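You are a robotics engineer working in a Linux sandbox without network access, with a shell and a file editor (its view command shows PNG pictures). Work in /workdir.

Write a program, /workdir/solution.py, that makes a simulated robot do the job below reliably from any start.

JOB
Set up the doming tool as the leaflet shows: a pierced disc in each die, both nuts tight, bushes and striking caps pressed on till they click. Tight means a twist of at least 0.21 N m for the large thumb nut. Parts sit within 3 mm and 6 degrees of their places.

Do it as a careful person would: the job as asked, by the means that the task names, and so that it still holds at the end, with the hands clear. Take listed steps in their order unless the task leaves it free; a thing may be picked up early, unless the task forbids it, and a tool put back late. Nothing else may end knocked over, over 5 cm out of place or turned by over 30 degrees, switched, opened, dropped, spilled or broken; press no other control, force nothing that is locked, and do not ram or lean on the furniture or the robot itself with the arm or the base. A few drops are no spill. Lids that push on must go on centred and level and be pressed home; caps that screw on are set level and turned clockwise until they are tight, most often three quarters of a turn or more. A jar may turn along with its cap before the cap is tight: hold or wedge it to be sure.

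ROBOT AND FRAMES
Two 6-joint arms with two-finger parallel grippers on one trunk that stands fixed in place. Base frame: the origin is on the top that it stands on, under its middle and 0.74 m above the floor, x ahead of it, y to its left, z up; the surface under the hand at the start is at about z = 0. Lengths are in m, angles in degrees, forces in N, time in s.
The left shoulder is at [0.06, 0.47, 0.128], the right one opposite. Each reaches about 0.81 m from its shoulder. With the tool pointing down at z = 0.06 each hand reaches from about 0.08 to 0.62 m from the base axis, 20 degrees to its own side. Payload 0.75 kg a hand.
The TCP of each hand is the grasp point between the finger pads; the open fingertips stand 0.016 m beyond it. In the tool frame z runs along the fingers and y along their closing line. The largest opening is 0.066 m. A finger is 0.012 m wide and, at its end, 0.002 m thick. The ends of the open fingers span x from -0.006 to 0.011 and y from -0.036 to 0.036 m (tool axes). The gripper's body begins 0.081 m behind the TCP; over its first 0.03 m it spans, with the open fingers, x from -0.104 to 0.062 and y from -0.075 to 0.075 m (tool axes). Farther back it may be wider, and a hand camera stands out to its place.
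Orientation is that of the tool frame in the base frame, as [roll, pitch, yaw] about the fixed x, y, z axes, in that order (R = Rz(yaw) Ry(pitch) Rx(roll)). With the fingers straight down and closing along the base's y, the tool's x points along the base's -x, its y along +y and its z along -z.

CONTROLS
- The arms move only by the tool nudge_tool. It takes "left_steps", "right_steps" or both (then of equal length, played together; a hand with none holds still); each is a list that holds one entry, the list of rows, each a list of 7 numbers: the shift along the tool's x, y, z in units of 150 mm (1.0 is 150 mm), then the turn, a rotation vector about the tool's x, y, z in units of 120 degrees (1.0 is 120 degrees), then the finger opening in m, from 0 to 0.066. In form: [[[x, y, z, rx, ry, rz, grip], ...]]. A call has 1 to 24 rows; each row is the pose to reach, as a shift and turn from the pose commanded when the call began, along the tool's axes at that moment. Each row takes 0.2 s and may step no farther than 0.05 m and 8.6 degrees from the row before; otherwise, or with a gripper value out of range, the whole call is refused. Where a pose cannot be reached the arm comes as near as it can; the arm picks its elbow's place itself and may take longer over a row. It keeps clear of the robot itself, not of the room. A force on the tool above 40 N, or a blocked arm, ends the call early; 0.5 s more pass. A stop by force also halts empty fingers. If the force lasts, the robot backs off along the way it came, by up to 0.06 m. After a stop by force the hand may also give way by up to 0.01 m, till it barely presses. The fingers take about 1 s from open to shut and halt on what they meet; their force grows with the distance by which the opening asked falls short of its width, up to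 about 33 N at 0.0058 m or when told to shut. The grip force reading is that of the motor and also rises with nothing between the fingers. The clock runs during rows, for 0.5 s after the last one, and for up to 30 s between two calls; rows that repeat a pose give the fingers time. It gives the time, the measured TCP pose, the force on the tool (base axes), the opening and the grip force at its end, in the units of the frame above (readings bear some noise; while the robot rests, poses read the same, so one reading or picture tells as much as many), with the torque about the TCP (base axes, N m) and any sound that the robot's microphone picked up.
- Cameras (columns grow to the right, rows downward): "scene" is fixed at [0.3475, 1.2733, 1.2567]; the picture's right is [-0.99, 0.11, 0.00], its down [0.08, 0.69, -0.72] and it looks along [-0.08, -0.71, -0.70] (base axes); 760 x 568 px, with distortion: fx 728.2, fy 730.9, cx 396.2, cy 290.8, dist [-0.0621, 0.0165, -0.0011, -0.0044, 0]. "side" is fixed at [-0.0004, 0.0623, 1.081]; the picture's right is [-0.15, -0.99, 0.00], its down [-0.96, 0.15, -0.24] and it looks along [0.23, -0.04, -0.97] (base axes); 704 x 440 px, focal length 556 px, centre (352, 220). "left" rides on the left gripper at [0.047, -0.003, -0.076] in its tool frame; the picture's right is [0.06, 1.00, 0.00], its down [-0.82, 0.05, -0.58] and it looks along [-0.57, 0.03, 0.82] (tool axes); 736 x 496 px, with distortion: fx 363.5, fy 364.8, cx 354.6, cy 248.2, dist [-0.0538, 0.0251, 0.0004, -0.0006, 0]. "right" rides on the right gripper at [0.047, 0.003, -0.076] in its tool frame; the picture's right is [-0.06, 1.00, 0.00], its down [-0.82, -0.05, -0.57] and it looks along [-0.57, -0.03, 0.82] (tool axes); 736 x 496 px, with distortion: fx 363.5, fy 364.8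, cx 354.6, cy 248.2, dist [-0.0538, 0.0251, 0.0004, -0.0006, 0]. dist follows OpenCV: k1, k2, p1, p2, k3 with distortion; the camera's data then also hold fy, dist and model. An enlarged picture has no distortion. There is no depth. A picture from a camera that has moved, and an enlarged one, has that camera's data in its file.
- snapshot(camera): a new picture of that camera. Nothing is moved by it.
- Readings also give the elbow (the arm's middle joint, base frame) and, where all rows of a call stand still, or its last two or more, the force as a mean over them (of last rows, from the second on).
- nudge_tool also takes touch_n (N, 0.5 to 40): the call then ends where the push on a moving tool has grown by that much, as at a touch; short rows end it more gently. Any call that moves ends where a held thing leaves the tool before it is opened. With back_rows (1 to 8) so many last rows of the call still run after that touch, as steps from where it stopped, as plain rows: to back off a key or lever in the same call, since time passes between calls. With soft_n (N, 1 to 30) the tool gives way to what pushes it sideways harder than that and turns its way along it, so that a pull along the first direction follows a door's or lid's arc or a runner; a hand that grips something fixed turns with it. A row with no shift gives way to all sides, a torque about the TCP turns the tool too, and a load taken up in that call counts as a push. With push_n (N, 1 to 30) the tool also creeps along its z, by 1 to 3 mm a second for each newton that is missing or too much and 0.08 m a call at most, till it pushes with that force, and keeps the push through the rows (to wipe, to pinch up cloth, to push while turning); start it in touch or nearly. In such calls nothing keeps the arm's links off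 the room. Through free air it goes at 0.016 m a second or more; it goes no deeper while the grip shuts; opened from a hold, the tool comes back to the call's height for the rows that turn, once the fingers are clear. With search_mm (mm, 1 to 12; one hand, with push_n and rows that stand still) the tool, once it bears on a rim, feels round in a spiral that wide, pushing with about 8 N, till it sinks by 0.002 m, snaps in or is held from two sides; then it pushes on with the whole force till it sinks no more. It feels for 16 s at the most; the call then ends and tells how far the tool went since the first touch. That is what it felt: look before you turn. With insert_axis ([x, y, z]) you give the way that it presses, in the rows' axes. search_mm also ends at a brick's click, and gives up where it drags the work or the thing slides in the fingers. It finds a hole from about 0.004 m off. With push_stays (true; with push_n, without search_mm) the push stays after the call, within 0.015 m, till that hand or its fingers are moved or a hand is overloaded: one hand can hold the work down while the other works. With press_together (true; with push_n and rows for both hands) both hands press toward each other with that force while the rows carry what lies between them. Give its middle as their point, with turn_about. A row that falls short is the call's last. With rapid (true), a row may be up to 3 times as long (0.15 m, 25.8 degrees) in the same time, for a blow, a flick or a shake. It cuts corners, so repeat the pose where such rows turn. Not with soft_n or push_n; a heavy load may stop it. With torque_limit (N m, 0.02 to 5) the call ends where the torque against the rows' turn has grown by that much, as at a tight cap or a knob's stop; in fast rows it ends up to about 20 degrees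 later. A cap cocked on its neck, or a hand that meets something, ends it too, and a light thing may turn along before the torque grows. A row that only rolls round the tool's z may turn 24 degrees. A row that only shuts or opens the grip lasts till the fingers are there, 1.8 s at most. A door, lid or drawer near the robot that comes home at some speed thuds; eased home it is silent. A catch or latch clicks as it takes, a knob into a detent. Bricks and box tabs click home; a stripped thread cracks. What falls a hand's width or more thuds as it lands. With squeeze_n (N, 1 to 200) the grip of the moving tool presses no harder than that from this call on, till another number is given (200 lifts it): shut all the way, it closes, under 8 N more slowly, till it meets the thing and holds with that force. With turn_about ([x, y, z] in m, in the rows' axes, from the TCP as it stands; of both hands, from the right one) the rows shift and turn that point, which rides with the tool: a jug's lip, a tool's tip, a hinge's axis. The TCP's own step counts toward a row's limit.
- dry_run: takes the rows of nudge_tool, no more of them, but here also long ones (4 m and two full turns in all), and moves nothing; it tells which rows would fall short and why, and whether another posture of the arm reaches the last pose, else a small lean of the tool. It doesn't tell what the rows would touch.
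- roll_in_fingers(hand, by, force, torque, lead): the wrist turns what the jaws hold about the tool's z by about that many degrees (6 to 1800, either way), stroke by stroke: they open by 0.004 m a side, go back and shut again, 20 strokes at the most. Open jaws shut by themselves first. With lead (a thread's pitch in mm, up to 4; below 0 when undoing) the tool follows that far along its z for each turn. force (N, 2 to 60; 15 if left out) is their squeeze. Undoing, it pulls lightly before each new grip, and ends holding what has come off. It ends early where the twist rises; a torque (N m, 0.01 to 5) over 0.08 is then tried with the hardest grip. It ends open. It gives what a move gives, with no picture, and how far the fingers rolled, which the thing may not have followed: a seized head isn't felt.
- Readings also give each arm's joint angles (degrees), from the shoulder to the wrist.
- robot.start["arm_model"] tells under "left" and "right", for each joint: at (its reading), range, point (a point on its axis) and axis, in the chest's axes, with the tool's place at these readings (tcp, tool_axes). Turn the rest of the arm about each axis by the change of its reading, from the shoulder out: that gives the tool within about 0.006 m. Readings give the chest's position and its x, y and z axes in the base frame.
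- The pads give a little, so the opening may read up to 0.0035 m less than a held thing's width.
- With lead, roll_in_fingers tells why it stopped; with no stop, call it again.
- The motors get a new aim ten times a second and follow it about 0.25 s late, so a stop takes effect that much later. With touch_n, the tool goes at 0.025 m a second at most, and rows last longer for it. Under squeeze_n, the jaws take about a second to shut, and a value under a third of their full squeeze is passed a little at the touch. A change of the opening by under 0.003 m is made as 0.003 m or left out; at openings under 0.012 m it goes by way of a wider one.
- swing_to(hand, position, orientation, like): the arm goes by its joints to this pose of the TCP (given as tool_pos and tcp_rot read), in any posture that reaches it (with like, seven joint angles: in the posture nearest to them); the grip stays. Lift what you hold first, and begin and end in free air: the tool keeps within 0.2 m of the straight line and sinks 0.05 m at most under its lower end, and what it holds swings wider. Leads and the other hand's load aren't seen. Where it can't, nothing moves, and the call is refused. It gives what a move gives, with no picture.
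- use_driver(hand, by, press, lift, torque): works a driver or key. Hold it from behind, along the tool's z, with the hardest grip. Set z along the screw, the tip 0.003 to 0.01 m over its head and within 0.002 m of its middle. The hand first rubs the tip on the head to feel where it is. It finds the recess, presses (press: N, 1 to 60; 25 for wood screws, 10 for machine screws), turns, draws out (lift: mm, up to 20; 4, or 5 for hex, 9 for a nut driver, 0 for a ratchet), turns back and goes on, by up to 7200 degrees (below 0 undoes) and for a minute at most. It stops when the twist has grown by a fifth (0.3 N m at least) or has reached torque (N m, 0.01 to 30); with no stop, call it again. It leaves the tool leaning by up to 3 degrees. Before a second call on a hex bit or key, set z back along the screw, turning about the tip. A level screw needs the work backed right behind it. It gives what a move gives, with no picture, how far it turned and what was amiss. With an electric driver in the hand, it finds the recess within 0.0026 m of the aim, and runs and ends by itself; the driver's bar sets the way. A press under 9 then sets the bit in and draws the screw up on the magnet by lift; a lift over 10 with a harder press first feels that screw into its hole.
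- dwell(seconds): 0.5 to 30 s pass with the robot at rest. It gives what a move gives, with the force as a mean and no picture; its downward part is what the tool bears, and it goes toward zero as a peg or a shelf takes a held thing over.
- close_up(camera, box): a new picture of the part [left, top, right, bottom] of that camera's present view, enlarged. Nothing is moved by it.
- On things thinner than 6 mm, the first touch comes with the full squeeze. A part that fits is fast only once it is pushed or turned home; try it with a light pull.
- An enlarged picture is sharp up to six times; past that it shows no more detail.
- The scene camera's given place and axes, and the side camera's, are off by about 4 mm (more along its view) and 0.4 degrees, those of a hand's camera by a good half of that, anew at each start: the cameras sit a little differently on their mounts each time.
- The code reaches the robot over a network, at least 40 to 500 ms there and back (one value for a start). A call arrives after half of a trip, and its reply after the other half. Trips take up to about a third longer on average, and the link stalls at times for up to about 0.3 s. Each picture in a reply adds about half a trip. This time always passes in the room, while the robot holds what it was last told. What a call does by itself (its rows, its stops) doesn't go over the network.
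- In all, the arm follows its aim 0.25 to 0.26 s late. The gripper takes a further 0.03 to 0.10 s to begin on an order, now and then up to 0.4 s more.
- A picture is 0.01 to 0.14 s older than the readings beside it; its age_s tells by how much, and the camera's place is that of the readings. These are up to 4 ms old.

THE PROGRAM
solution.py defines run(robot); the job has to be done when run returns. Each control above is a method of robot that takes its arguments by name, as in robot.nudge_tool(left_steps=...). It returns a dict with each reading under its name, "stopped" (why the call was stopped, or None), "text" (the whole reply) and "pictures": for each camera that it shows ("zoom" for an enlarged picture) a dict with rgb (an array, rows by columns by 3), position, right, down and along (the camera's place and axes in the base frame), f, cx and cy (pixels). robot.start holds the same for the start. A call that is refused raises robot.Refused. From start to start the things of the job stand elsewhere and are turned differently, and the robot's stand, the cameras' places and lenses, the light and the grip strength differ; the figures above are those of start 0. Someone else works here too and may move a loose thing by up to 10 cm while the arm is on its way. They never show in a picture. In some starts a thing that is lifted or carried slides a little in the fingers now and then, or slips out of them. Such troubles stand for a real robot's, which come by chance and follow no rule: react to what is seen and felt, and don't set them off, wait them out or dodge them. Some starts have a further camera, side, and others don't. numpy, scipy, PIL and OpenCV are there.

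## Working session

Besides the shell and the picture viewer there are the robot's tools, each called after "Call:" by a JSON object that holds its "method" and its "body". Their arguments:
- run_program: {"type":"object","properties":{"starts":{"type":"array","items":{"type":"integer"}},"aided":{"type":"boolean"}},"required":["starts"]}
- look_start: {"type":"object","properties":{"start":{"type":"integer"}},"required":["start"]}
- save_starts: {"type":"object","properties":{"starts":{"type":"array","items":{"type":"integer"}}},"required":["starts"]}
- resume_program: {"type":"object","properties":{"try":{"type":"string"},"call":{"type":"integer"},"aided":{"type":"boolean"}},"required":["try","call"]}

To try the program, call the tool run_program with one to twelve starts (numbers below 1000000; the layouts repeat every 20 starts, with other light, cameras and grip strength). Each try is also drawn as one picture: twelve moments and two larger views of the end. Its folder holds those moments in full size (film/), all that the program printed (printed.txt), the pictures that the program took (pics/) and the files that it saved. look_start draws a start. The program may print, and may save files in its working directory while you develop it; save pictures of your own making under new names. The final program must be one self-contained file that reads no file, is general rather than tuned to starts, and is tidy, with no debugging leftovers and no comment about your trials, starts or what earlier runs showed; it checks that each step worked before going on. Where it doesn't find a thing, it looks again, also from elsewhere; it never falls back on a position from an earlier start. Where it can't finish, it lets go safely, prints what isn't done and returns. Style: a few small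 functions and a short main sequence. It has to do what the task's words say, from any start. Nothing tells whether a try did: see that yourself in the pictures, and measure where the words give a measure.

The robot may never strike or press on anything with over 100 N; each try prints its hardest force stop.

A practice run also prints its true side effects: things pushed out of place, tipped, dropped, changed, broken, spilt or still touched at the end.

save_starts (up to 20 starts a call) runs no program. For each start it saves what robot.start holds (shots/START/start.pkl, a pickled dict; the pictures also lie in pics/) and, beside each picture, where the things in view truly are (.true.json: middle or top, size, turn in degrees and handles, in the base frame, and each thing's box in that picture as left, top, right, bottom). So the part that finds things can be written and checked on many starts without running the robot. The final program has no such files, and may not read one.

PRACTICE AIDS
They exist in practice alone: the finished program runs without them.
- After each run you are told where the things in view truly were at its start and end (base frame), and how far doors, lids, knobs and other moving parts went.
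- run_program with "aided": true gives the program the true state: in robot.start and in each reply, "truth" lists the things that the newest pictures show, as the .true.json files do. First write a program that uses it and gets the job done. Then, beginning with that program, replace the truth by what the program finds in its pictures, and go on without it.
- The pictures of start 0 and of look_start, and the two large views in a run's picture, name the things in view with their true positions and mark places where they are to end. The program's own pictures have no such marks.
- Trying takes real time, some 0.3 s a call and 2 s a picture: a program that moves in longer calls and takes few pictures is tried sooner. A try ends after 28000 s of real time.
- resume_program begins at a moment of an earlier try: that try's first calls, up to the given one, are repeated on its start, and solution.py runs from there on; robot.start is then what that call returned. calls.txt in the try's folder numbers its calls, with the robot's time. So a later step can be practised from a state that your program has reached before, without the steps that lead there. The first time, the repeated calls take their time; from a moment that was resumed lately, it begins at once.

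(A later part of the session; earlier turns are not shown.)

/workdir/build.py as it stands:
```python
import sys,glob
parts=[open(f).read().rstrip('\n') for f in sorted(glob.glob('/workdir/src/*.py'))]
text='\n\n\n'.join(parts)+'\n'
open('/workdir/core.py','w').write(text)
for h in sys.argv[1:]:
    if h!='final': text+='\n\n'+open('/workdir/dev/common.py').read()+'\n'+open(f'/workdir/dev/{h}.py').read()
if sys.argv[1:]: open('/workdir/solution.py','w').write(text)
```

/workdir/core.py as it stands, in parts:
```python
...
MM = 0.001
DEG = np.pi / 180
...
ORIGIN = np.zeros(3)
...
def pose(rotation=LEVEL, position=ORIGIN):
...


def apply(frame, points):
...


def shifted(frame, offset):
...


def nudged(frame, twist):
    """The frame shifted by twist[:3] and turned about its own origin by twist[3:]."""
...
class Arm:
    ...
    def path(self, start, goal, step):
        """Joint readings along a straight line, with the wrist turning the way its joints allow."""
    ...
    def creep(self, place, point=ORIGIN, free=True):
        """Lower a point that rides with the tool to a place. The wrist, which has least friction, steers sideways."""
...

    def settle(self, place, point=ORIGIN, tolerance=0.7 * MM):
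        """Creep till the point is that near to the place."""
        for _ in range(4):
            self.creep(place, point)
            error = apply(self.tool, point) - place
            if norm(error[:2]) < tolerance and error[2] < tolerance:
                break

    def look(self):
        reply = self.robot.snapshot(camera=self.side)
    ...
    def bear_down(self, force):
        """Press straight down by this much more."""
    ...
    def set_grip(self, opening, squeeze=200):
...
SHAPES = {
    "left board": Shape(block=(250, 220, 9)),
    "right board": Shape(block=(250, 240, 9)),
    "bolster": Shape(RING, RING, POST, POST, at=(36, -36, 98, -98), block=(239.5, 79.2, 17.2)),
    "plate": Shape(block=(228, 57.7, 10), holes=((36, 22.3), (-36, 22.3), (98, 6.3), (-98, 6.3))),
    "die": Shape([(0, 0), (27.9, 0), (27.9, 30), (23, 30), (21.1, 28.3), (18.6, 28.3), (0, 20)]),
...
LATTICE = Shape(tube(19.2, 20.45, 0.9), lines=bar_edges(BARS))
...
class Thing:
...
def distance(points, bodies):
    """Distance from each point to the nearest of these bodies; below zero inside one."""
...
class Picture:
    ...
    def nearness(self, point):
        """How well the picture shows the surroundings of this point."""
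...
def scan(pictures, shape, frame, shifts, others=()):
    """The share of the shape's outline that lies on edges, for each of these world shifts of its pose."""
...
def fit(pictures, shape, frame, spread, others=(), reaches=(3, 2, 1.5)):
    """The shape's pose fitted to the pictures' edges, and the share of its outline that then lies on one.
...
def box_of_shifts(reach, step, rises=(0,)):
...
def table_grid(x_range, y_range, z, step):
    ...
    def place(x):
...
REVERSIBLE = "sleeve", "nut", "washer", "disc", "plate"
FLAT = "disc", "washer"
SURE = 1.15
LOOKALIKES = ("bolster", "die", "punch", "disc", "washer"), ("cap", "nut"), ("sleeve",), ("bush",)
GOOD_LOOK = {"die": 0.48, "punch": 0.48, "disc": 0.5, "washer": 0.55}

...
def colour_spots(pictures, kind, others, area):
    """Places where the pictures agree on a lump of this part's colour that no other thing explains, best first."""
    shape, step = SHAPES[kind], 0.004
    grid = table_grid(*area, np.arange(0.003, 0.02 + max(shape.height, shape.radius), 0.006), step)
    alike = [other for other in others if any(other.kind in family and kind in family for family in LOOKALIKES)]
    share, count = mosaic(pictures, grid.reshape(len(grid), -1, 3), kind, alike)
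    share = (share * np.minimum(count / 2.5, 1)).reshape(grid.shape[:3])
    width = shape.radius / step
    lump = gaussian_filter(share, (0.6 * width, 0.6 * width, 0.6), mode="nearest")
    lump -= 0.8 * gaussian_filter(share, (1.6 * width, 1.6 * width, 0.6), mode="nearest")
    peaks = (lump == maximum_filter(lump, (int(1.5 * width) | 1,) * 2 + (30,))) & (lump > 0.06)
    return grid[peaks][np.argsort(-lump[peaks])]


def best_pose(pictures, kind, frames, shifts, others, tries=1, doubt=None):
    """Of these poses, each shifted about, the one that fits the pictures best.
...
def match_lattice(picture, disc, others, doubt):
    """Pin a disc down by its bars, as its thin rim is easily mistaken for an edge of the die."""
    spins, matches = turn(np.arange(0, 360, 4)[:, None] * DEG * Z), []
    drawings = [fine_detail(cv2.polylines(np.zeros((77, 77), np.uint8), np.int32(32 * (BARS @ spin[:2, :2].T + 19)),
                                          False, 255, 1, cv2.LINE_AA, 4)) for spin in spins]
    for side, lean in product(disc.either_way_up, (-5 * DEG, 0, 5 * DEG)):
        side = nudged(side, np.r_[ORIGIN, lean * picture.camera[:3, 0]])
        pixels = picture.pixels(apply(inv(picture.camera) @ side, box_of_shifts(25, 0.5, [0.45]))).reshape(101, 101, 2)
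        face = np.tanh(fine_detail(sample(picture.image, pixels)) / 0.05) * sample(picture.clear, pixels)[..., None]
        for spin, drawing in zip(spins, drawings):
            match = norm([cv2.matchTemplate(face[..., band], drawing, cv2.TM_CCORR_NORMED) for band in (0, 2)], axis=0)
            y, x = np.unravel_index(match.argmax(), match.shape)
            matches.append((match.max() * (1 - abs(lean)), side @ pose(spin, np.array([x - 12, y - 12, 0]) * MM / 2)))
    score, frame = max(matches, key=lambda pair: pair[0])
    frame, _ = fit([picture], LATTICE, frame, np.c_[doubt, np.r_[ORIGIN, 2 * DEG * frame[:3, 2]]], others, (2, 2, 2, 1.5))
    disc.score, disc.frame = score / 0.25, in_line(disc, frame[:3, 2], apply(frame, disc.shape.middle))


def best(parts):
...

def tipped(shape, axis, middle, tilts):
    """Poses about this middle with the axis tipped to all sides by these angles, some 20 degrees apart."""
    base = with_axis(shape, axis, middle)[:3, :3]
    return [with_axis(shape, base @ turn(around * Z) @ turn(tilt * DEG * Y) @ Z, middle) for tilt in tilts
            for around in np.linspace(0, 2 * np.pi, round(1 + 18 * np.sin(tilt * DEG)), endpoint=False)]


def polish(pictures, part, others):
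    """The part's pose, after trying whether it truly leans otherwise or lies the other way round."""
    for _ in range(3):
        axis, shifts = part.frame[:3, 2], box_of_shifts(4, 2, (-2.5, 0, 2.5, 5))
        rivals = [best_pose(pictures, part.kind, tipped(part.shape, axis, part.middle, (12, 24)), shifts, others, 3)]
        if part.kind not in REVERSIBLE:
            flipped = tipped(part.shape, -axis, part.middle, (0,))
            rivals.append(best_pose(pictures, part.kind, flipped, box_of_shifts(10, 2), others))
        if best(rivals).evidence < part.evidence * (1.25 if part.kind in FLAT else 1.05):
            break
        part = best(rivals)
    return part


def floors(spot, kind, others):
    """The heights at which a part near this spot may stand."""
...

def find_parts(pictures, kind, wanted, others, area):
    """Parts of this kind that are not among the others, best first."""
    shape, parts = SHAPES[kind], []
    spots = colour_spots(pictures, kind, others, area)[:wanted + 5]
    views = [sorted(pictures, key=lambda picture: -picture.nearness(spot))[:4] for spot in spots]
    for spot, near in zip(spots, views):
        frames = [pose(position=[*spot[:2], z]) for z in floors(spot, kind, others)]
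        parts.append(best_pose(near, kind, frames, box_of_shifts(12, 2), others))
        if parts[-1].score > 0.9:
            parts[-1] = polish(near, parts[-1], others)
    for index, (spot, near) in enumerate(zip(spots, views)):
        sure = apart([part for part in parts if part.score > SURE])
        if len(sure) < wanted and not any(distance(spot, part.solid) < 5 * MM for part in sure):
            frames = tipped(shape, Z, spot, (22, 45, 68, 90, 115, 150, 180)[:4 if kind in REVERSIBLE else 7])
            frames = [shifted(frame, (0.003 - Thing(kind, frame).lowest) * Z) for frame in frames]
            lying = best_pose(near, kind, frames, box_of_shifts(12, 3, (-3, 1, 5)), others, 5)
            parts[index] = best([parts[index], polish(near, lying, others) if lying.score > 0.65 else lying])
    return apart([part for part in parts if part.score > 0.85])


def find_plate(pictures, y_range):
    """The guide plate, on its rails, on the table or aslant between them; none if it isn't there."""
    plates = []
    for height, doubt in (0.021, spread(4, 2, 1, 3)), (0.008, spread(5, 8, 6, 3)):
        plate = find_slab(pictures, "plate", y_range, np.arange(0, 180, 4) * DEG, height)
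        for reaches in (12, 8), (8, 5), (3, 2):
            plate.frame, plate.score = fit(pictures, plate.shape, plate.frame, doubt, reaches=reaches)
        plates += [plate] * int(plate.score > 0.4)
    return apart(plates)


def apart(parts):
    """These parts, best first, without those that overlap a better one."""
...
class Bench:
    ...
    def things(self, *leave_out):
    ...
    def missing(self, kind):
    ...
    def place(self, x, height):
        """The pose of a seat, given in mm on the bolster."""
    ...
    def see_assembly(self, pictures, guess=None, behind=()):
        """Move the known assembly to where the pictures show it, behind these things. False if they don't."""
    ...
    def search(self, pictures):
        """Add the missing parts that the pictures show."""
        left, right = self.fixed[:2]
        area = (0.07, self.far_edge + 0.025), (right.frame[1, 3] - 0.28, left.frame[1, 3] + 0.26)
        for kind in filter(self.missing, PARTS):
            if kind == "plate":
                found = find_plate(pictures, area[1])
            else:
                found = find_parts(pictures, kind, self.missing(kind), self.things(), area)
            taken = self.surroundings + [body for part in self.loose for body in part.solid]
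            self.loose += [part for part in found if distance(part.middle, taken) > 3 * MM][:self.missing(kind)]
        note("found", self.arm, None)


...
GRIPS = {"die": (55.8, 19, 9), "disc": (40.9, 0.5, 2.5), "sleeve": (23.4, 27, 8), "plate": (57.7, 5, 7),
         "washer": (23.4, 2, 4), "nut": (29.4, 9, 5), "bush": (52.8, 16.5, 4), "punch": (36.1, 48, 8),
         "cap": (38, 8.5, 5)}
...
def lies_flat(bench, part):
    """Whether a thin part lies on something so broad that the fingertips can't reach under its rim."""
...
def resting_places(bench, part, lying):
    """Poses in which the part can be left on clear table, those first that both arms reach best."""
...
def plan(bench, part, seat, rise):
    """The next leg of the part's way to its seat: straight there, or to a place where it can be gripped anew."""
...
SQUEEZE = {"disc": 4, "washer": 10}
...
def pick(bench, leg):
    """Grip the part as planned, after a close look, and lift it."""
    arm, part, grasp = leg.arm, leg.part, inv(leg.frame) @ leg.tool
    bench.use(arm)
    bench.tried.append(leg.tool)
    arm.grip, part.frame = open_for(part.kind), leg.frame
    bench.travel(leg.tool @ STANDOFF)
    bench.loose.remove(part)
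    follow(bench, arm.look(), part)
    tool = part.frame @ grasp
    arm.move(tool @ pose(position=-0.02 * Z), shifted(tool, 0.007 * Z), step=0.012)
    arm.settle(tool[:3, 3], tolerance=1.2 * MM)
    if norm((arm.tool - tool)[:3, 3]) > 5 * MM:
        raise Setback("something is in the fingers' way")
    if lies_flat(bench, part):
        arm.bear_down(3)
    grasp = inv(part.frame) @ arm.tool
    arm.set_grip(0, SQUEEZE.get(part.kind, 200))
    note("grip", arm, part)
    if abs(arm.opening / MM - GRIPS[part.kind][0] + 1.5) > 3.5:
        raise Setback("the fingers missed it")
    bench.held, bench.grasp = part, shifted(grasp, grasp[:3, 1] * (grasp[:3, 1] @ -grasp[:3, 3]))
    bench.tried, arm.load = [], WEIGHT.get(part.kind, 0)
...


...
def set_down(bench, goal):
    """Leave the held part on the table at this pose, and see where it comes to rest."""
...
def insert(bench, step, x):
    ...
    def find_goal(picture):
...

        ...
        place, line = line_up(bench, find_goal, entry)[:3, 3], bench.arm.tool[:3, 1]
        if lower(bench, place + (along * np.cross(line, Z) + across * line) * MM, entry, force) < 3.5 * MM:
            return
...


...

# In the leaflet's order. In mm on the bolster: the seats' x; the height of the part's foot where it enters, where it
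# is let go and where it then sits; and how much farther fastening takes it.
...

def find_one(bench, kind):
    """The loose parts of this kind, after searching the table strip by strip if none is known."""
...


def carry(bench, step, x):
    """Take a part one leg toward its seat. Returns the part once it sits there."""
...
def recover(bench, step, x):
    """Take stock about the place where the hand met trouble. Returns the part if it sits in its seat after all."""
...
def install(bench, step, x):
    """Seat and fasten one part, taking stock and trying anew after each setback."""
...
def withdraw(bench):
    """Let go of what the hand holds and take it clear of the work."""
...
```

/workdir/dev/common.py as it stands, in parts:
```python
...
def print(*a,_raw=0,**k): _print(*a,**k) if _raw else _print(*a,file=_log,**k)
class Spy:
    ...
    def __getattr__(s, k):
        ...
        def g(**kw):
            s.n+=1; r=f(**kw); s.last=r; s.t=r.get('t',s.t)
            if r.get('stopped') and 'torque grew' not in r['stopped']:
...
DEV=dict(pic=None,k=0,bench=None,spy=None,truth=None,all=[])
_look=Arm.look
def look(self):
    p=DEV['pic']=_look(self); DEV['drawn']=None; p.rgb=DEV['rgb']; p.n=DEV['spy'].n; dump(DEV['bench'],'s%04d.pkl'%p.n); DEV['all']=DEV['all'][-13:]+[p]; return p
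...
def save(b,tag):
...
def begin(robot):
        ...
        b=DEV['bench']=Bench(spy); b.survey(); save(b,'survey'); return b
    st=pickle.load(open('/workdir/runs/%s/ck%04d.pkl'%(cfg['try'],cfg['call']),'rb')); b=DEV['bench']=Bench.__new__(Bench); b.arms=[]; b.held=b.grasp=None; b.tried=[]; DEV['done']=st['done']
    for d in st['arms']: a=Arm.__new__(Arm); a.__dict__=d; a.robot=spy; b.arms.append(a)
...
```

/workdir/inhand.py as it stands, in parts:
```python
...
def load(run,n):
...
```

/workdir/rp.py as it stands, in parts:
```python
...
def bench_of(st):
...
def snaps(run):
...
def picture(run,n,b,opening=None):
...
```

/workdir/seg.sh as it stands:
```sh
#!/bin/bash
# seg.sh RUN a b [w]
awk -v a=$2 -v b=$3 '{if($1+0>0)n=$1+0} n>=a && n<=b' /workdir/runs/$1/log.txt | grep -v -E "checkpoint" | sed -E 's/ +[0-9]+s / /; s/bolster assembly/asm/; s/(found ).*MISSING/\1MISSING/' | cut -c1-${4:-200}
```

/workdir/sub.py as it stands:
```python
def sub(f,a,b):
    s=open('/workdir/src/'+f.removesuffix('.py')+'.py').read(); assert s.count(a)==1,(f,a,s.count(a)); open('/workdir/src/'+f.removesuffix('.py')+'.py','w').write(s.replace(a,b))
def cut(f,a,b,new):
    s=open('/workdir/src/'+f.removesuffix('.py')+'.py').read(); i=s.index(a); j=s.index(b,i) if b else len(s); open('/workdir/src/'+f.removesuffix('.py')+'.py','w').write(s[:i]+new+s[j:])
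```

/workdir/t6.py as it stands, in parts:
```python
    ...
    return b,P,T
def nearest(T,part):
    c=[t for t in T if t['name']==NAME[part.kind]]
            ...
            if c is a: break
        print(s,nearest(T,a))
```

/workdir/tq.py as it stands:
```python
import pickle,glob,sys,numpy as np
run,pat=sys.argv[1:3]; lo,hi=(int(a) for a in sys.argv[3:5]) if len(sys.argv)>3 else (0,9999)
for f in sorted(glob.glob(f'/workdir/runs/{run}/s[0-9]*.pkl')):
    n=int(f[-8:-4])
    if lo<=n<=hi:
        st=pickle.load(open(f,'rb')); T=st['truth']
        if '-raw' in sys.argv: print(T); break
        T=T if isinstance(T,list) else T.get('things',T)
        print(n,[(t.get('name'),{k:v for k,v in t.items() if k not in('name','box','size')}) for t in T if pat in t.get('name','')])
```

```bash
cd /workdir && python3 - <<'E'
from sub import *
sub('60_find','disc.score, disc.frame = score / 0.25,','disc.score, disc.frame = score / 0.4,')
sub('60_find','''    frame, _ = fit([picture], LATTICE, frame, np.c_[doubt, np.r_[ORIGIN, 2 * DEG * frame[:3, 2]]], others, (2, 2, 2, 1.5))
''','''    doubt = np.c_[doubt, np.r_[ORIGIN, 2 * DEG * frame[:3, 2]]]
    frame, _ = fit([picture], LATTICE, frame, doubt, others, (2, 2, 2, 1.5))
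''')
sub('60_find','"disc": 0.5, "washer"','"disc": 0.45, "washer"')
sub('60_find','''        if best(rivals).evidence < part.evidence * (1.25 if part.kind in FLAT else 1.05):
            break''','''        if not outdoes(best(rivals), part):
            break''')
sub('60_find','''def tipped(shape''','''def outdoes(rival, part):
    """Whether a rival pose fits clearly better. Thin parts seldom lean, and their outline tells little of it."""
    return rival.evidence > part.evidence + abs(part.evidence) * (0.4 if part.kind in FLAT else 0.05)


def tipped(shape''')
cut('60_find','def find_parts(','def find_plate(','''def perches(pictures, kind, others):
    """The likeliest poses, by edges alone, of a part that has fallen on the bolster or on the plate."""
    scored, shifts = [], box_of_shifts(10, 2)
    for slab in (thing for thing in others if thing.kind in ("bolster", "plate")):
        length, width, height = slab.shape.block[1]
        for spot in apply(slab.frame, table_grid((-length, length), (0.01 - width, width), height, 0.02)).reshape(-1, 3):
            scores = scan(nearest(pictures, spot), SHAPES[kind], pose(position=spot), shifts, others)
            scored.append((scores.max(), *spot + shifts[scores.argmax()]))
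    return [pose(position=spot) for _, *spot in sorted(scored)[-4:]]


def nearest(pictures, spot):
    return sorted(pictures, key=lambda picture: -picture.nearness(spot))[:4]


def find_parts(pictures, kind, wanted, others, area):
    """Parts of this kind that are not among the others, best first: upright ones, then fallen ones if need be."""
    def sure():
        return apart([part for part in parts if part.score > SURE])

    spots, parts = colour_spots(pictures, kind, others, area)[:wanted + 5], []
    for spot in spots:
        frames = [pose(position=[*spot[:2], z]) for z in floors(spot, kind, others)]
        part = best_pose(nearest(pictures, spot), kind, frames, box_of_shifts(12, 2), others)
        parts.append(polish(nearest(pictures, spot), part, others) if part.score > 0.9 else part)
    for index, spot in enumerate(spots):
        if len(sure()) < wanted and not any(distance(spot, part.solid) < 5 * MM for part in sure()):
            near, floor = nearest(pictures, spot), max(z for z in floors(spot, kind, others) if z < spot[2])
            frames = tipped(SHAPES[kind], Z, spot, (22, 45, 68, 90, 115, 150, 180)[:4 if kind in REVERSIBLE else 7])
            frames = [shifted(frame, (floor - Thing(kind, frame).lowest) * Z) for frame in frames]
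            lying = best_pose(near, kind, frames, box_of_shifts(12, 3, (-4, 0, 4, 8)), others, 5)
            lying = polish(near, lying, others) if lying.score > 0.65 else lying
            parts[index] = lying if outdoes(lying, parts[index]) else parts[index]
    for frame in perches(pictures, kind, others) if len(sure()) < wanted else ():
        parts.append(best_pose(nearest(pictures, frame[:3, 3]), kind, [frame], box_of_shifts(4, 2), others))
    return apart([part for part in parts if part.score > 0.85])


''')
sub('60_find','''    grid = table_grid(*area, np.arange(0.003, 0.02 + max(shape.height, shape.radius), 0.006), step)
''','''    grid = table_grid(*area, np.arange(0.003, 0.02 + max(shape.height, shape.radius), 0.006), step)
''')
sub('70_bench','''            taken = self.surroundings + [body for part in self.loose for body in part.solid]
            self.loose += [part for part in found if distance(part.middle, taken) > 3 * MM][:self.missing(kind)]
''','''            taken = [body for part in self.loose for body in part.solid]
            self.loose += [part for part in found if distance(part.middle, taken) > 3 * MM
                           and distance(part.middle, self.surroundings) > 0.7 * part.shape.radius][:self.missing(kind)]
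''')
sub('75_plan','"washer": (23.4, 2, 4), "nut": (29.4, 9, 5)','"washer": (23.4, 2, 7), "nut": (29.4, 9, 7)')
cut('20_arm','    def settle(','    def look(','''    def settle(self, place, point=ORIGIN, tolerance=0.7 * MM):
        """Creep till the point is that near to the place; halfway at first, as the joints may slip too far."""
        for _ in range(5):
            error = apply(self.tool, point) - place
            if norm(error[:2]) < tolerance and error[2] < tolerance:
                break
            self.creep(place + (error[2] > 5 * MM) * min(error[2] / 2, 4 * MM) * Z, point)

''')
sub('80_handle','''    if norm((arm.tool - tool)[:3, 3]) > 5 * MM:
''','''    if norm(np.maximum((arm.tool - tool)[:3, 3], [-1, -1, 0])) > 5 * MM:
''')
sub('80_handle','entry, force) < 3.5 * MM:','entry, force) < step.leeway * MM:')
cut('90_main','# In the leaflet','def find_one','''# In the leaflet's order. In mm on the bolster: the seats' x; the height of the part's foot where it enters and where it
# is let go; how much higher it may be let go; the height at which it then sits; how much farther fastening takes it.
Step = namedtuple("Step", "kind xs entry release leeway seat travel fasten", defaults=(0, None))
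STEPS = [Step("die", (36, -36), 23.5, 17.5, 3.5, 17.5),
         Step("disc", (36, -36), 51.2, 51.2, 3.5, 45.8),
         Step("sleeve", (98, -98), 91, 17.5, 12, 17.5),
         Step("plate", (0,), 91, 59.7, 4.5, 59.7),
         Step("washer", (98, -98), 91, 73, 6, 69.7),
         Step("nut", (98, -98), 91, 80.7, 5, 80.7, 7, tighten),
         Step("bush", (36, -36), 69.7, 61.3, 4, 61.3, 1, press),
         Step("punch", (36, -36), 82, 46.4, 8, 46.4),
         Step("cap", (36, -36), 116.1, 111, 3.5, 109.5, 1.5, press)]


''')
E
python3 - <<'E'
s=open('/workdir/dev/common.py').read()
s=s.replace("st=pickle.load(open('/workdir/runs/%s/ck%04d.pkl'%(cfg['try'],cfg['call']),'rb'))","f='/workdir/runs/%s/ck%04d.pkl'%(cfg['try'],cfg['call']); st=pickle.load(open(f if os.path.exists(f) else f.replace('/ck','/s'),'rb'))")
s=s.replace("            s.n+=1; r=f(**kw)","            if s.n>DEV.get('limit',1700) and not DEV.get('over'): DEV['over']=1; raise s.Refused('dev call limit')\n            s.n+=1; r=f(**kw)")
open('/workdir/dev/common.py','w').write(s)
E
python3 build.py; ./seg.sh 035_start9 255 345 200
```

```text
 257 l washer hand [-1.7 0.0 0.1][-0.0 0.3 -0.0] 0.91 1.03 
 257 l asm [0.8 0.6 -0.6][-0.0 -0.0 0.0] 0.60
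 259 l washer hand [0.1 -0.0 0.0][-0.0 0.1 0.0] 0.88 0.97 
 259 l asm [-0.2 -0.0 0.1][-0.0 -0.0 -0.1] 0.57
 264 l  lowered  [0.4 0.0 21.1]3 [-0.1 0.1 17.2]4 [0.0 0.0 12.4]4 [-0.2 0.5 -0.0]7 23.2
 268 l asm [0.2 0.1 -0.1][-0.0 -0.0 -0.1] 0.59
 268 l washer seat [0.0 0.2 0.6][0.6 0.6 0.0] 1.04
 268 l  leg washer [230.0 416.6 21.5] lean 0 tool 0 pitch 0 cost 0.0 
 271 l washer check [-0.3 -0.1 0.9][0.0 -0.5 0.0] 1.03
 275 l washer grip open 23.5 [3.1 -1.5 12.1]
 279 l washer hand [-3.2 -0.1 6.4][-0.1 -2.6 -0.0] 0.62 0.97 SLID
 279 l asm [-0.2 0.3 0.0][-0.0 -0.0 0.0] 0.59
 281 l washer hand [-0.3 0.4 -0.0][0.0 -0.0 0.0] 0.97 0.99 
 281 l asm [0.2 -0.1 0.1][-0.0 -0.0 0.0] 0.60
 286 l  lowered  [0.5 -0.1 19.8]3 [-0.6 1.3 14.7]1 [-0.5 0.6 12.8]5 [-0.2 -0.9 3.1]7 [-0.5 1.2 -2.4]2 19.7
 290 l asm [-0.0 0.0 0.1][-0.0 -0.0 0.1] 0.61
 290 l washer seat [-3.8 -3.3 -0.1][-0.1 0.1 -0.0] 0.27
 296 l asm [0.0 0.1 0.0][0.0 -0.0 -0.1] 0.66
 296 l washer seat [-3.4 -3.3 -0.1][0.1 0.2 -0.0] 0.32
 296 l washer seat [-0.8 2.4 2.7][-25.2 24.5 -0.1] 0.40
washer: it doesn't sit in its seat
 314 r asm [-0.3 -0.5 -0.4][-0.0 -0.0 0.2] 0.72
 314 r  found MISSING ['washer']
 321 r asm [0.1 0.3 -0.2][0.0 -0.0 0.2] 0.58
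 321 r washer seat [-1.3 -1.9 -0.1][-0.2 -0.1 0.0] 0.29
 321 r washer seat [3.4 9.4 20.7][21.7 -22.1 0.0] 0.48
 336 l asm [0.2 0.5 0.7][-0.0 0.0 -0.3] 0.64
 336 l  found MISSING ['washer']
```

```bash
cd /workdir && cat > t7.py <<'E'
from t6 import *
run='035_start9'
for n1 in 314,336:
    st=pickle.load(open(f'runs/{run}/s{n1:04d}.pkl','rb')); b=bench_of(st); N=[n for n in snaps(run) if n<=n1][-6:]
    P=[picture(run,n,b) for n in N]; b.see_assembly(P); T=st['truth']
    t=time.time(); b.search(P); print(n1,N,time.time()-t,[(x.kind,(x.middle/MM).round(1),round(x.score,2),nearest_(T,x)) for x in b.loose if x.kind=='washer'])
    for f in perches(P,'washer',b.things()):
        q=best_pose(core.nearest(P,f[:3,3]),'washer',[f],box_of_shifts(4,2),b.things()); print((q.middle/MM).round(1),round(q.score,2),round(q.edges,2))
E
sed -i 's/def nearest(T/def nearest_(T/; s/nearest(T,a)/nearest_(T,a)/' t6.py; python3 t7.py; python3 tq.py 035_start9 washer 296 296
```

```text
314 [304, 306, 308, 310, 312, 314] 4.939366817474365 [('washer', array([154.3,  12.7,  70.6]), np.float64(1.39), ([-2, 1, -1], 180))]
[319.7 100.3  19.6] 0.27 0.89
[154.3  12.7  70.5] 1.39 1.39
[319.1 104.5  71.5] 1.28 1.28
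[154.3  12.7  70.6] 1.39 1.39
336 [326, 328, 330, 332, 334, 336] 6.0354461669921875 [('washer', array([155.,  14.,  73.]), np.float64(1.35), ([-1, 2, 1], 180))]
[155.1  14.   73. ] 1.34 1.34
[319.4 105.   72.1] 1.33 1.33
[319.4 105.   72.2] 1.33 1.33
[155.   14.   72.9] 1.34 1.34
296 [('thick washer', {'centre': [0.156, 0.012, 0.072], 'yaw': -174.0, 'tilt': 180, 'foot_top_z': [0.07, 0.074]}), ('thick washer', {'centre': [0.321, 0.102, 0.072], 'yaw': -102.0, 'tilt': 0, 'foot_top_z': [0.07, 0.074]})]
```

```bash
cd /workdir && python3 - <<'E'
from sub import *
cut('60_find','def perches(','def nearest(','''def perches(pictures, kind, others):
    """The likeliest poses, by edges alone, of a part that has fallen on the bolster or on the plate."""
    scored, shifts, bodies = [], box_of_shifts(10, 2), [body for thing in others for body in thing.solid]
    for slab in (thing for thing in others if thing.kind in ("bolster", "plate")):
        length, width, height = slab.shape.block[1]
        tiles = table_grid((0.01 - length, length), (0.01 - width, width), height, 0.02).reshape(-1, 3)
        for spot in apply(slab.frame, tiles):
            scores = scan(nearest(pictures, spot), SHAPES[kind], pose(position=spot), shifts, others)
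            scores *= distance(spot + shifts + 5 * MM * Z, bodies) > MM
            scored.append((scores.max(), *spot + shifts[scores.argmax()]))
    return [pose(position=spot) for _, *spot in sorted(scored)[-4:]]


''')
E
python3 build.py full; python3 t7.py; echo '{"try":"035_start9","call":296,"upto":10}' > dev/resume.json; python3 - <<'E'
import pickle
st=pickle.load(open('/workdir/runs/035_start9/s0296.pkl','rb')); print(st['done'],st['held'],[k for k,_ in st['assembly']])
E
```

```text
314 [304, 306, 308, 310, 312, 314] 5.341113090515137 [('washer', array([154.3,  12.7,  70.5]), np.float64(1.39), ([-2, 1, -1], 180))]
[300.9  56.   18.1] 0.42 0.81
[154.3  12.7  70.5] 1.39 1.39
[322.7  95.2  18.3] 0.26 0.88
[154.3  12.7  70.5] 1.39 1.39
336 [326, 328, 330, 332, 334, 336] 5.692015647888184 [('washer', array([155.,  14.,  73.]), np.float64(1.34), ([-1, 2, 1], 180))]
[305.6 103.1  19.4] 0.0 0.0
[302.6  89.8  19.6] 0.14 0.45
[166.3 -21.9  19.7] 0.31 0.59
[134.8  10.9  19.8] 0.48 0.48
8 None ['bolster', 'die', 'die', 'disc', 'disc', 'sleeve', 'sleeve', 'plate', 'washer']
```

Call:
{"method": "resume_program", "body": {"try": "035_start9", "call": 296, "aided": true}}

```text
start 9: the program ran to its end; ended at 774 s after 165 calls; force stops 0; side effects: none; picture: runs/036_start9/film.png
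truly, at the start (base frame, m): die bolster middle [0.24, 0.047, 0.046], turned 34.0 degrees; guide plate middle [0.274, -0.305, 0.026], turned -7.0 degrees; cup die middle [0.38, 0.382, 0.024], turned -90.0 degrees; pierced disc middle [0.3, 0.405, 0.024], turned -90.0 degrees; post sleeve middle [0.149, 0.203, 0.011], turned -43.0 degrees; thick washer middle [0.235, 0.415, 0.021], turned -90.0 degrees; doming punch middle [0.381, -0.146, 0.044], turned -97.0 degrees; cup die middle [0.38, 0.278, 0.024], turned -90.0 degrees; pierced disc middle [0.3, 0.33, 0.024], turned -90.0 degrees; post sleeve middle [0.382, 0.204, 0.021], turned 37.0 degrees; thick washer middle [0.235, 0.3, 0.021], turned -90.0 degrees; doming punch middle [0.371, -0.231, 0.044], turned -97.0 degrees; large thumb nut middle [0.204, 0.351, 0.017], turned 143.0 degrees; guide bush middle [0.303, -0.107, 0.02], turned 2.0 degrees; striking cap middle [0.198, -0.117, 0.019], turned 94.0 degrees; large thumb nut middle [0.281, 0.277, 0.017], turned -91.0 degrees
truly, at the end (base frame, m): die bolster middle [0.24, 0.047, 0.046], turned 34.0 degrees; guide plate middle [0.239, 0.047, 0.065], turned 34.0 degrees; cup die middle [0.209, 0.026, 0.033], turned -130.0 degrees; pierced disc middle [0.21, 0.026, 0.046], turned 170.0 degrees; post sleeve middle [0.158, -0.008, 0.039], turned 42.0 degrees; thick washer middle [0.159, -0.008, 0.072], turned 168.0 degrees; doming punch middle [0.381, -0.146, 0.044], turned -97.0 degrees; cup die middle [0.27, 0.067, 0.033], turned -130.0 degrees; pierced disc middle [0.27, 0.067, 0.046], turned 171.0 degrees; post sleeve middle [0.321, 0.102, 0.039], turned 81.0 degrees; thick washer middle [0.32, 0.101, 0.072], turned -102.0 degrees; doming punch middle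 [0.371, -0.231, 0.044], turned -97.0 degrees; large thumb nut middle [0.321, 0.102, 0.081], turned 132.0 degrees; guide bush middle [0.303, -0.107, 0.02], turned 2.0 degrees; striking cap middle [0.198, -0.117, 0.019], turned 94.0 degrees; large thumb nut middle [0.281, 0.277, 0.017], turned -91.0 degrees
```

```bash
cd /workdir && ./seg.sh 036_start9 296 400 210
```

```text
 309 l asm [-0.4 0.3 0.3][-0.0 0.0 -0.1] 0.66
 309 l  found bus[308,-232,21]0.00 bus[304,-105,21]0.00 cap[198,-116,17]0.00 cap[188,-176,18]0.00 nut[278,280,16]0.00 nut[200,353,15]0.00 pun[374,-228,47]0.00 pun[383,-143,47]0.00 was[155,14,72]1.34 
 309 r  leg washer [154.6 14.0 72.5] lean 0 tool 0 pitch 0 cost 0.0 
 315 r washer check [-0.3 -1.9 -0.2][0.1 0.4 -0.0] 1.18
 320 r washer grip open 22.4 [5.1 4.6 16.1]
 324 r washer hand [0.8 0.3 -0.1][-0.0 -0.0 -0.0] 0.92 1.01 
 324 r asm [-0.2 -1.0 0.0][-0.0 -0.0 -0.1] 0.73
 326 r washer hand [-0.2 -0.2 -0.3][0.0 -0.5 0.0] 1.00 0.98 
 326 r asm [0.5 0.2 0.0][0.0 -0.0 0.1] 0.72
 333 r  lowered  [0.6 0.2 19.7]3 [-0.2 -0.3 17.0]4 [-0.7 -0.6 13.8]3 [-0.5 -0.6 1.1]4 [-0.9 -0.8 0.0]3 22.4
 337 r asm [-1.4 -0.6 -0.1][0.0 -0.0 -0.0] 0.67
 337 r washer seat [0.8 -0.1 0.6][1.0 0.0 -0.0] 1.20
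 337 l  leg nut [199.6 352.6 15.4] lean 1 tool 1 pitch 0 cost 0.0 
 342 l nut check [0.4 -1.2 -0.8][-0.2 0.6 -0.0] 1.11
 346 l nut grip open 28.9 [2.8 -2.3 18.0]
 350 l nut hand [-0.8 0.3 0.4][0.0 0.5 -0.0] 0.83 0.88 
 350 l asm [0.9 0.2 -0.6][-0.0 -0.0 -0.2] 0.57
 352 l nut hand [-0.2 0.0 0.1][0.0 -0.0 0.0] 0.84 0.90 
 352 l asm [-0.1 -0.0 -0.3][-0.0 -0.0 -0.0] 0.59
 359 l  lowered  [0.2 -0.1 13.1]2 [-0.5 0.1 9.6]2 [0.1 -0.5 7.9]4 [0.4 -0.5 7.6]6 [0.6 -0.1 2.2]3 [1.1 0.2 -0.7]4 28.9
 363 l asm [-0.0 0.2 0.3][-0.0 -0.0 0.0] 0.54
 363 l nut seat [0.9 0.0 -1.4][-0.4 -1.4 -0.0] 1.06
 367 l nut check [0.8 0.2 1.3][0.5 -0.3 0.0] 1.06
 373 l nut stroke [-1.3 -0.1 18.0] 140 []
 377 l nut check [0.6 -0.6 -0.3][0.1 -0.1 0.0] 0.99
 386 l nut stroke [-1.8 0.5 16.8] 140 []
 390 l nut check [-0.6 0.6 -1.9][0.3 -0.2 -0.0] 0.97
 398 l nut stroke [-1.8 -0.0 16.0] 140 []
```

```bash
cd /workdir && grep checkpoint runs/035_start7/log.txt | head -5; cat > dev/e10.py <<'E'
def run(robot):
    global TRIES
    b=begin(robot); step=STEPS[1]
    try:
        keep=TRIES; TRIES=[(3.5,2.5,6.5)]
        seat=b.place(36,step.release); leg=min((plan(b,p,seat,0.012) for p in find_one(b,'disc')),key=lambda l:l.cost)
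        pick(b,leg); TRIES=keep
        goal=resting_places(b,b.held,False)[0]
        try: set_down(b,goal)
        except Setback as e: print('SB',e)
        save(b,'dropped')
        TRIES=[(3.5,2.5,6.5)]
        b.loose=[p for p in b.loose if p is not leg.part]
        try: print('carry ->',carry(b,step,36))
        except Setback as e: print('SB',e)
        TRIES=keep
        install(b,step,-36)
        print('DONE')
    except (Setback,robot.Refused) as e: print('GAVE UP',e)
    withdraw(b)
E
python3 build.py e10
```

```text
== checkpoint 35 survey 08:43:40
== checkpoint 57 die 08:44:27
== checkpoint 76 die 08:45:02
== checkpoint 95 disc 08:45:43
== checkpoint 115 disc 08:46:30
```

```bash
cd /workdir && echo '{"try":"035_start7","call":76}' > dev/resume.json
```

```text
(no output)
```

Call:
{"method": "resume_program", "body": {"try": "035_start7", "call": 76, "aided": true}}

```text
start 7: the program ran to its end; ended at 639 s after 227 calls; force stops 0; side effects: none; picture: runs/037_start7/film.png
truly, at the start (base frame, m): die bolster middle [0.288, -0.039, 0.046], turned -91.0 degrees; guide plate middle [0.345, -0.405, 0.026], turned 0.0 degrees; cup die middle [0.423, 0.322, 0.024], turned -141.0 degrees; pierced disc middle [0.35, 0.305, 0.024], turned -90.0 degrees; post sleeve middle [0.224, 0.223, 0.03], turned -153.0 degrees; thick washer middle [0.285, 0.315, 0.021], turned -90.0 degrees; doming punch middle [0.425, -0.134, 0.018], turned 3.0 degrees; cup die middle [0.435, 0.143, 0.024], turned 56.0 degrees; pierced disc middle [0.35, 0.23, 0.024], turned -90.0 degrees; post sleeve middle [0.298, 0.099, 0.02], turned -36.0 degrees; thick washer middle [0.285, 0.2, 0.021], turned -90.0 degrees; doming punch middle [0.433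, -0.32, 0.044], turned -90.0 degrees; large thumb nut middle [0.243, 0.275, 0.017], turned -90.0 degrees; guide bush middle [0.348, -0.217, 0.02], turned 77.0 degrees; striking cap middle [0.263, -0.205, 0.019], turned 167.0 degrees; large thumb nut middle [0.228, 0.327, 0.017], turned 58.0 degrees
truly, at the end (base frame, m): die bolster middle [0.288, -0.039, 0.046], turned -91.0 degrees; guide plate middle [0.345, -0.405, 0.026], turned 0.0 degrees; cup die middle [0.288, -0.003, 0.033], turned -157.0 degrees; pierced disc middle [0.288, -0.003, 0.046], turned -119.0 degrees; post sleeve middle [0.224, 0.223, 0.03], turned -153.0 degrees; thick washer middle [0.285, 0.315, 0.021], turned -90.0 degrees; doming punch middle [0.425, -0.134, 0.018], turned 3.0 degrees; cup die middle [0.287, -0.076, 0.033], turned 54.0 degrees; pierced disc middle [0.286, -0.075, 0.046], turned 48.0 degrees; post sleeve middle [0.298, 0.099, 0.02], turned -35.0 degrees; thick washer middle [0.285, 0.2, 0.021], turned -90.0 degrees; doming punch middle [0.433, -0.32, 0.044], turned -90.0 degrees; large thumb nut middle [0.243, 0.275, 0.017], turned -90.0 degrees; guide bush middle [0.348, -0.217, 0.02], turned 77.0 degrees; striking cap middle [0.263, -0.205, 0.019], turned 167.0 degrees; large thumb nut middle [0.228, 0.327, 0.017], turned 58.0 degrees
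```

```bash
cd /workdir && ./seg.sh 037_start7 76 600 210
```

```text
  79 l disc check [-0.5 0.2 -0.6][-0.4 0.1 0.0] 1.63
  83 l disc grip open 40.3 [2.5 -1.6 11.3]
  87 l disc hand [-1.6 0.5 -0.2][-0.1 -0.8 0.0] 1.33 1.30 
  89 l disc hand [0.2 -0.6 -0.6][-0.1 -0.3 -0.0] 1.50 1.53 
  91 l  lowered  [-0.1 -0.2 3.3]4 [-0.2 -0.4 -0.7]7 40.3
  95 l disc check [-0.5 -0.0 0.2][0.4 0.2 -0.0] 1.47
  95 l  leg disc [357.4 304.7 23.8] lean 1 tool 1 pitch 0 cost 0.0 
  98 l disc check [-0.3 -0.0 -0.6][-0.1 1.1 0.1] 1.61
 102 l disc grip open 40.3 [4.0 -1.6 13.5]
 106 l disc hand [0.2 -0.0 -0.4][-0.0 -0.0 -0.0] 1.05 0.99 
 106 l asm [0.1 0.1 0.2][0.0 -0.0 -0.1] 0.71
 108 l disc hand [0.5 0.2 -0.2][-0.2 0.1 -0.0] 1.21 1.21 
 108 l asm [-0.1 0.3 -0.1][-0.0 -0.0 -0.0] 0.69
 110 l  lowered  [0.4 -0.1 1.5]4 [0.2 -0.3 0.3]3 40.3
 114 l asm [0.0 -0.2 0.2][0.0 -0.0 0.0] 0.77
 114 l disc seat [3.2 -2.3 0.6][-2.8 -3.1 -0.0] 1.30
 120 l asm [0.2 -0.2 -0.5][-0.0 -0.0 0.1] 0.64
 120 l disc seat [3.4 -2.2 0.3][-1.7 -5.2 0.0] 1.10
 120 l disc seat [3.4 -2.2 0.4][-3.9 -5.4 0.4] 1.19
 123 l asm [-0.2 0.1 0.3][-0.0 -0.0 -0.1] 0.71
 133 l asm [0.4 -0.0 0.1][-0.0 0.0 -0.1] 0.72
 146 l asm [-0.5 -0.3 -0.3][-0.0 -0.0 0.2] 0.63
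 146 l disc seat [-0.0 0.5 -0.9][-0.1 -0.4 0.0] 1.35
carry -> <<run_path>.Thing object at 0x7f2b8ad72c30>
 160 l asm [0.5 0.3 0.1][-0.0 -0.0 -0.1] 0.79
 160 l  found pla[351,-406,26]0.00 sle[231,223,30]0.00 sle[305,99,20]T56:0.00 bus[354,-218,21]0.00 bus[321,-314,21]0.00 cap[269,-205,17]0.00 cap[246,-317,17]0.00 nut[250,275,16]0.00 nut[235,327,16]0.00 pun[439,
 160 r  leg disc [140.1 0.2 0.9] lean 0 tool 0 pitch 0 cost 0.0 
 166 r disc check [-0.0 -1.6 -1.5][-0.3 0.5 -0.0] 1.53
 171 r disc grip open 51.8 [3.7 -0.3 15.5]
disc: the fingers missed it
 189 l asm [-0.0 -0.1 -0.0][-0.0 -0.0 -0.0] 0.80
 189 l  found pla[351,-406,26]0.00 sle[231,223,30]0.00 sle[305,99,20]T56:0.00 bus[354,-218,21]0.00 bus[321,-314,21]0.00 cap[269,-205,17]0.00 cap[246,-317,17]0.00 nut[250,275,16]0.00 nut[235,327,16]0.00 pun[439,
 189 r  leg disc [140.0 0.0 0.9] lean 0 tool 0 pitch 0 cost 0.1 
 195 r disc check [-0.4 -1.5 -1.1][0.5 2.1 0.0] 1.29
 200 r disc grip open 51.8 [3.6 -1.8 15.1]
disc: the fingers missed it
 218 l asm [0.0 -0.1 -0.1][-0.0 -0.0 0.0] 0.79
 218 l  found pla[351,-406,26]0.00 sle[231,223,30]0.00 sle[305,99,20]T56:0.00 bus[354,-218,21]0.00 bus[321,-314,21]0.00 cap[269,-205,17]0.00 cap[246,-317,17]0.00 nut[250,275,16]0.00 nut[235,327,16]0.00 pun[439,
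 218 r  leg disc [139.8 -0.5 -0.1] lean 0 tool 0 pitch 0 cost 0.1 
 224 r disc check [-0.3 -2.0 -1.1][0.5 -0.1 -0.0] 1.43
 229 r disc grip open 48.8 [3.2 -1.8 16.4]
disc: the fingers missed it
 247 l asm [0.1 0.1 -0.4][-0.0 -0.0 -0.0] 0.80
 247 l  found pla[351,-406,26]0.00 sle[231,223,30]0.00 sle[305,99,20]T56:0.00 bus[354,-218,21]0.00 bus[321,-314,21]0.00 cap[269,-205,17]0.00 cap[246,-317,17]0.00 nut[250,275,16]0.00 nut[235,327,16]0.00 pun[439,
 247 r  leg disc [139.8 -1.1 -0.0] lean 0 tool 10 pitch 10 cost 0.8 
 253 r disc check [0.4 -1.7 -1.3][-0.1 1.1 -0.1] 1.31
 258 r disc grip open 51.1 [4.4 5.2 16.7]
disc: the fingers missed it
 276 l asm [-0.2 -0.1 0.5][-0.0 -0.0 -0.0] 0.80
 276 l  found pla[351,-406,26]0.00 sle[231,223,30]0.00 sle[305,99,20]T56:0.00 bus[354,-218,21]0.00 bus[321,-314,21]0.00 cap[269,-205,17]0.00 cap[246,-317,17]0.00 nut[250,275,16]0.00 nut[235,327,16]0.00 pun[439,
 276 r  leg disc [142.0 -0.7 0.5] lean 0 tool 10 pitch 10 cost 0.6 
 283 r disc check [-0.8 -1.5 -1.4][1.7 -0.2 -0.1] 1.28
 288 r disc grip open 40.0 [-1.1 -4.6 16.6]
 293 r disc hand [-0.7 -0.3 -0.3][-0.2 0.0 -0.0] 1.08 0.83 
 293 r asm [0.1 -0.9 -0.5][0.0 -0.0 0.3] 0.68
 295 r disc hand [-0.1 0.3 -0.3][-0.1 0.2 -0.0] 1.30 0.82 
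 295 r asm [-0.1 0.3 -0.4][0.0 -0.0 -0.0] 0.68
 297 r  lowered  [0.1 0.3 -1.3]3 40.0
 301 r asm [0.2 -0.2 0.1][0.0 -0.0 -0.0] 0.75
 301 r disc seat [-0.5 0.1 -0.3][-0.5 0.1 0.0] 1.29
DONE
```

```bash
cd /workdir && python3 - <<'E'
from sub import *
sub('80_handle','''    if lies_flat(bench, part):
        arm.bear_down(3)
    grasp = inv(part.frame) @ arm.tool
    arm.set_grip(0, SQUEEZE.get(part.kind, 200))
''','''    grasp, width = inv(part.frame) @ arm.tool, GRIPS[part.kind][0] * MM
    if lies_flat(bench, part):
        arm.bear_down(3)
        arm.set_grip(width - 2.5 * MM)
    arm.set_grip(0, SQUEEZE.get(part.kind, 200))
''')
sub('80_handle','if abs(arm.opening / MM - GRIPS[part.kind][0] + 1.5) > 3.5:','if not -5 * MM < arm.opening - width < 2 * MM:')
E
cat > dev/e11.py <<'E'
def run(robot):
    b=begin(robot); step=STEPS[1]
    b.assembly.append(Thing('disc',b.place(36,step.seat)))
    try:
        for k in range(4):
            seat=b.place(-36,step.release); leg=min((plan(b,p,seat,0.012) for p in find_one(b,'disc')),key=lambda l:l.cost)
            try:
                pick(b,leg); goal=resting_places(b,b.held,False)[k+1]; set_down(b,goal)
            except Setback as e: print('SB',e); recover(b,step,-36)
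        install(b,step,-36)
        print('DONE')
    except (Setback,robot.Refused) as e: print('GAVE UP',e)
    withdraw(b)
E
python3 build.py e11; echo '{"try":"037_start7","call":146}' > dev/resume.json
```

```text
(no output)
```

Call:
{"method": "resume_program", "body": {"try": "037_start7", "call": 146, "aided": true}}

```text
start 7: the program ran to its end; ended at 510 s after 130 calls; force stops 0; side effects: none; picture: runs/038_start7/film.png
truly, at the start (base frame, m): die bolster middle [0.288, -0.039, 0.046], turned -91.0 degrees; guide plate middle [0.345, -0.405, 0.026], turned 0.0 degrees; cup die middle [0.423, 0.322, 0.024], turned -141.0 degrees; pierced disc middle [0.35, 0.305, 0.024], turned -90.0 degrees; post sleeve middle [0.224, 0.223, 0.03], turned -153.0 degrees; thick washer middle [0.285, 0.315, 0.021], turned -90.0 degrees; doming punch middle [0.425, -0.134, 0.018], turned 3.0 degrees; cup die middle [0.435, 0.143, 0.024], turned 56.0 degrees; pierced disc middle [0.35, 0.23, 0.024], turned -90.0 degrees; post sleeve middle [0.298, 0.099, 0.02], turned -36.0 degrees; thick washer middle [0.285, 0.2, 0.021], turned -90.0 degrees; doming punch middle [0.433, -0.32, 0.044], turned -90.0 degrees; large thumb nut middle [0.243, 0.275, 0.017], turned -90.0 degrees; guide bush middle [0.348, -0.217, 0.02], turned 77.0 degrees; striking cap middle [0.263, -0.205, 0.019], turned 167.0 degrees; large thumb nut middle [0.228, 0.327, 0.017], turned 58.0 degrees
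truly, at the end (base frame, m): die bolster middle [0.288, -0.039, 0.046], turned -91.0 degrees; guide plate middle [0.345, -0.405, 0.026], turned 0.0 degrees; cup die middle [0.288, -0.003, 0.033], turned -157.0 degrees; pierced disc middle [0.288, -0.003, 0.046], turned -119.0 degrees; post sleeve middle [0.224, 0.223, 0.03], turned -153.0 degrees; thick washer middle [0.285, 0.315, 0.021], turned -90.0 degrees; doming punch middle [0.425, -0.134, 0.018], turned 3.0 degrees; cup die middle [0.287, -0.076, 0.033], turned 54.0 degrees; pierced disc middle [0.287, -0.076, 0.046], turned -44.0 degrees; post sleeve middle [0.298, 0.099, 0.02], turned -35.0 degrees; thick washer middle [0.285, 0.2, 0.021], turned -90.0 degrees; doming punch middle [0.433, -0.32, 0.044], turned -90.0 degrees; large thumb nut middle [0.243, 0.275, 0.017], turned -90.0 degrees; guide bush middle [0.348, -0.217, 0.02], turned 77.0 degrees; striking cap middle [0.263, -0.205, 0.019], turned 167.0 degrees; large thumb nut middle [0.228, 0.327, 0.017], turned 58.0 degrees
```

```bash
cd /workdir && ./seg.sh 038_start7 76 600 130
```

```text
 160 l asm [-0.1 -0.0 -0.1][-0.0 -0.0 0.1] 0.80
 160 l  found pla[351,-406,26]0.00 sle[231,223,30]0.00 sle[305,99,20]T56:0.00 bus[354,-218,21]0.00 bus[321,-314,21]0.00 cap[269,-2
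 166 r disc check [0.0 -1.6 -1.4][-0.3 0.1 0.0] 1.54
 172 r disc grip open 40.0 [2.9 0.6 16.1]
 176 r disc hand [-0.6 0.1 -0.7][0.0 -1.4 0.0] 1.55 1.52 
 178 r disc hand [0.0 -0.3 -0.4][-0.1 -0.4 -0.0] 1.55 1.54 
 181 r  lowered  [0.4 -0.1 1.7]3 [0.3 -0.3 -0.4]4 40.0
 185 r disc check [0.1 -0.8 -1.5][0.5 0.0 0.0] 1.48
 188 r disc check [0.1 -0.1 0.1][0.7 0.1 -0.0] 1.48
 194 r disc grip open 40.0 [-5.4 5.1 16.5]
 198 r disc hand [-0.0 0.1 -0.4][-0.0 -0.6 -0.0] 1.68 1.54 
 200 r disc hand [0.2 -0.1 -0.0][0.0 -0.2 -0.0] 1.64 1.56 
 203 r  lowered  [-0.2 -0.2 1.2]4 [-0.2 0.0 -1.5]4 40.0
 207 r disc check [-0.2 -0.2 -1.0][-0.4 1.0 -0.0] 1.30
 210 r disc check [0.2 0.2 -0.7][0.5 0.1 0.0] 1.55
 216 r disc grip open 40.0 [8.8 2.0 16.3]
 220 r disc hand [1.4 0.2 -0.4][-0.2 -0.4 -0.0] 1.17 1.10 
 222 r disc hand [-0.1 -0.4 0.4][0.1 0.2 0.0] 1.40 1.48 
 224 r  lowered  [0.6 -0.4 -0.2]3 40.0
 228 r disc check [0.2 -0.2 -0.9][0.3 0.4 -0.0] 1.29
 231 r disc check [0.2 -0.1 -0.1][0.4 0.5 -0.0] 1.31
 239 r disc grip open 40.0 [4.2 1.7 16.2]
 243 r disc hand [0.5 -0.0 -0.5][-0.0 0.3 -0.0] 1.36 1.37 
 245 r disc hand [0.6 0.2 0.3][0.0 0.0 -0.0] 1.44 1.46 
 248 r  lowered  [-0.6 0.4 -0.4]2 40.0
 252 r disc check [0.1 0.8 -1.5][0.4 0.5 -0.0] 1.30
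 252 r  leg disc [140.1 40.8 -1.1] lean 0 tool 0 pitch 0 cost 0.0 
 255 r disc check [0.2 0.1 -0.3][0.9 0.6 -0.0] 1.33
 260 r disc grip open 40.0 [2.8 0.2 16.0]
 264 r disc hand [-1.3 -0.2 -0.5][0.0 -1.0 0.0] 0.74 0.83 
 264 r asm [0.2 -1.1 -0.4][0.0 -0.0 0.3] 0.67
 266 r disc hand [0.5 -0.2 -0.7][-0.1 -0.2 -0.0] 0.79 0.76 
 266 r asm [0.1 -0.0 -0.3][-0.0 -0.0 -0.0] 0.66
 270 r  lowered  [-0.5 0.5 1.8]3 [0.5 -1.1 -0.5]4 40.0
 274 r asm [-0.1 0.4 0.1][0.0 -0.0 -0.0] 0.70
 274 r disc seat [0.0 -0.4 -0.9][0.5 -0.2 0.0] 1.16
DONE
```

```bash
cd /workdir && cat > dev/e12.py <<'E'
def shove(b,dx,dy,deg):
    f=b.assembly[0].frame; m=nudged(f,np.array([dx*MM,dy*MM,0,0,0,deg*DEG]))@inv(f)
    for t in b.assembly: t.frame=m@t.frame
    print('SHOVE',dx,dy,deg)
def run(robot):
    b=begin(robot); todo=[(step,x) for step in STEPS for x in step.xs]
    S={1:(-30,60,15),4:(12,-9,3),7:(20,-70,-25),8:(-8,8,0)}
    try:
        while DEV['done']<9:
            if DEV['done'] in S: shove(b,*S[DEV['done']])
            install(b,*todo[DEV['done']]); DEV['done']+=1; save(b,todo[DEV['done']-1][0].kind)
        print('DONE')
    except (Setback,robot.Refused) as e: print('GAVE UP',e)
    withdraw(b)
E
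python3 build.py e12; echo '{"try":"035_start7","call":57}' > dev/resume.json
```

```text
(no output)
```

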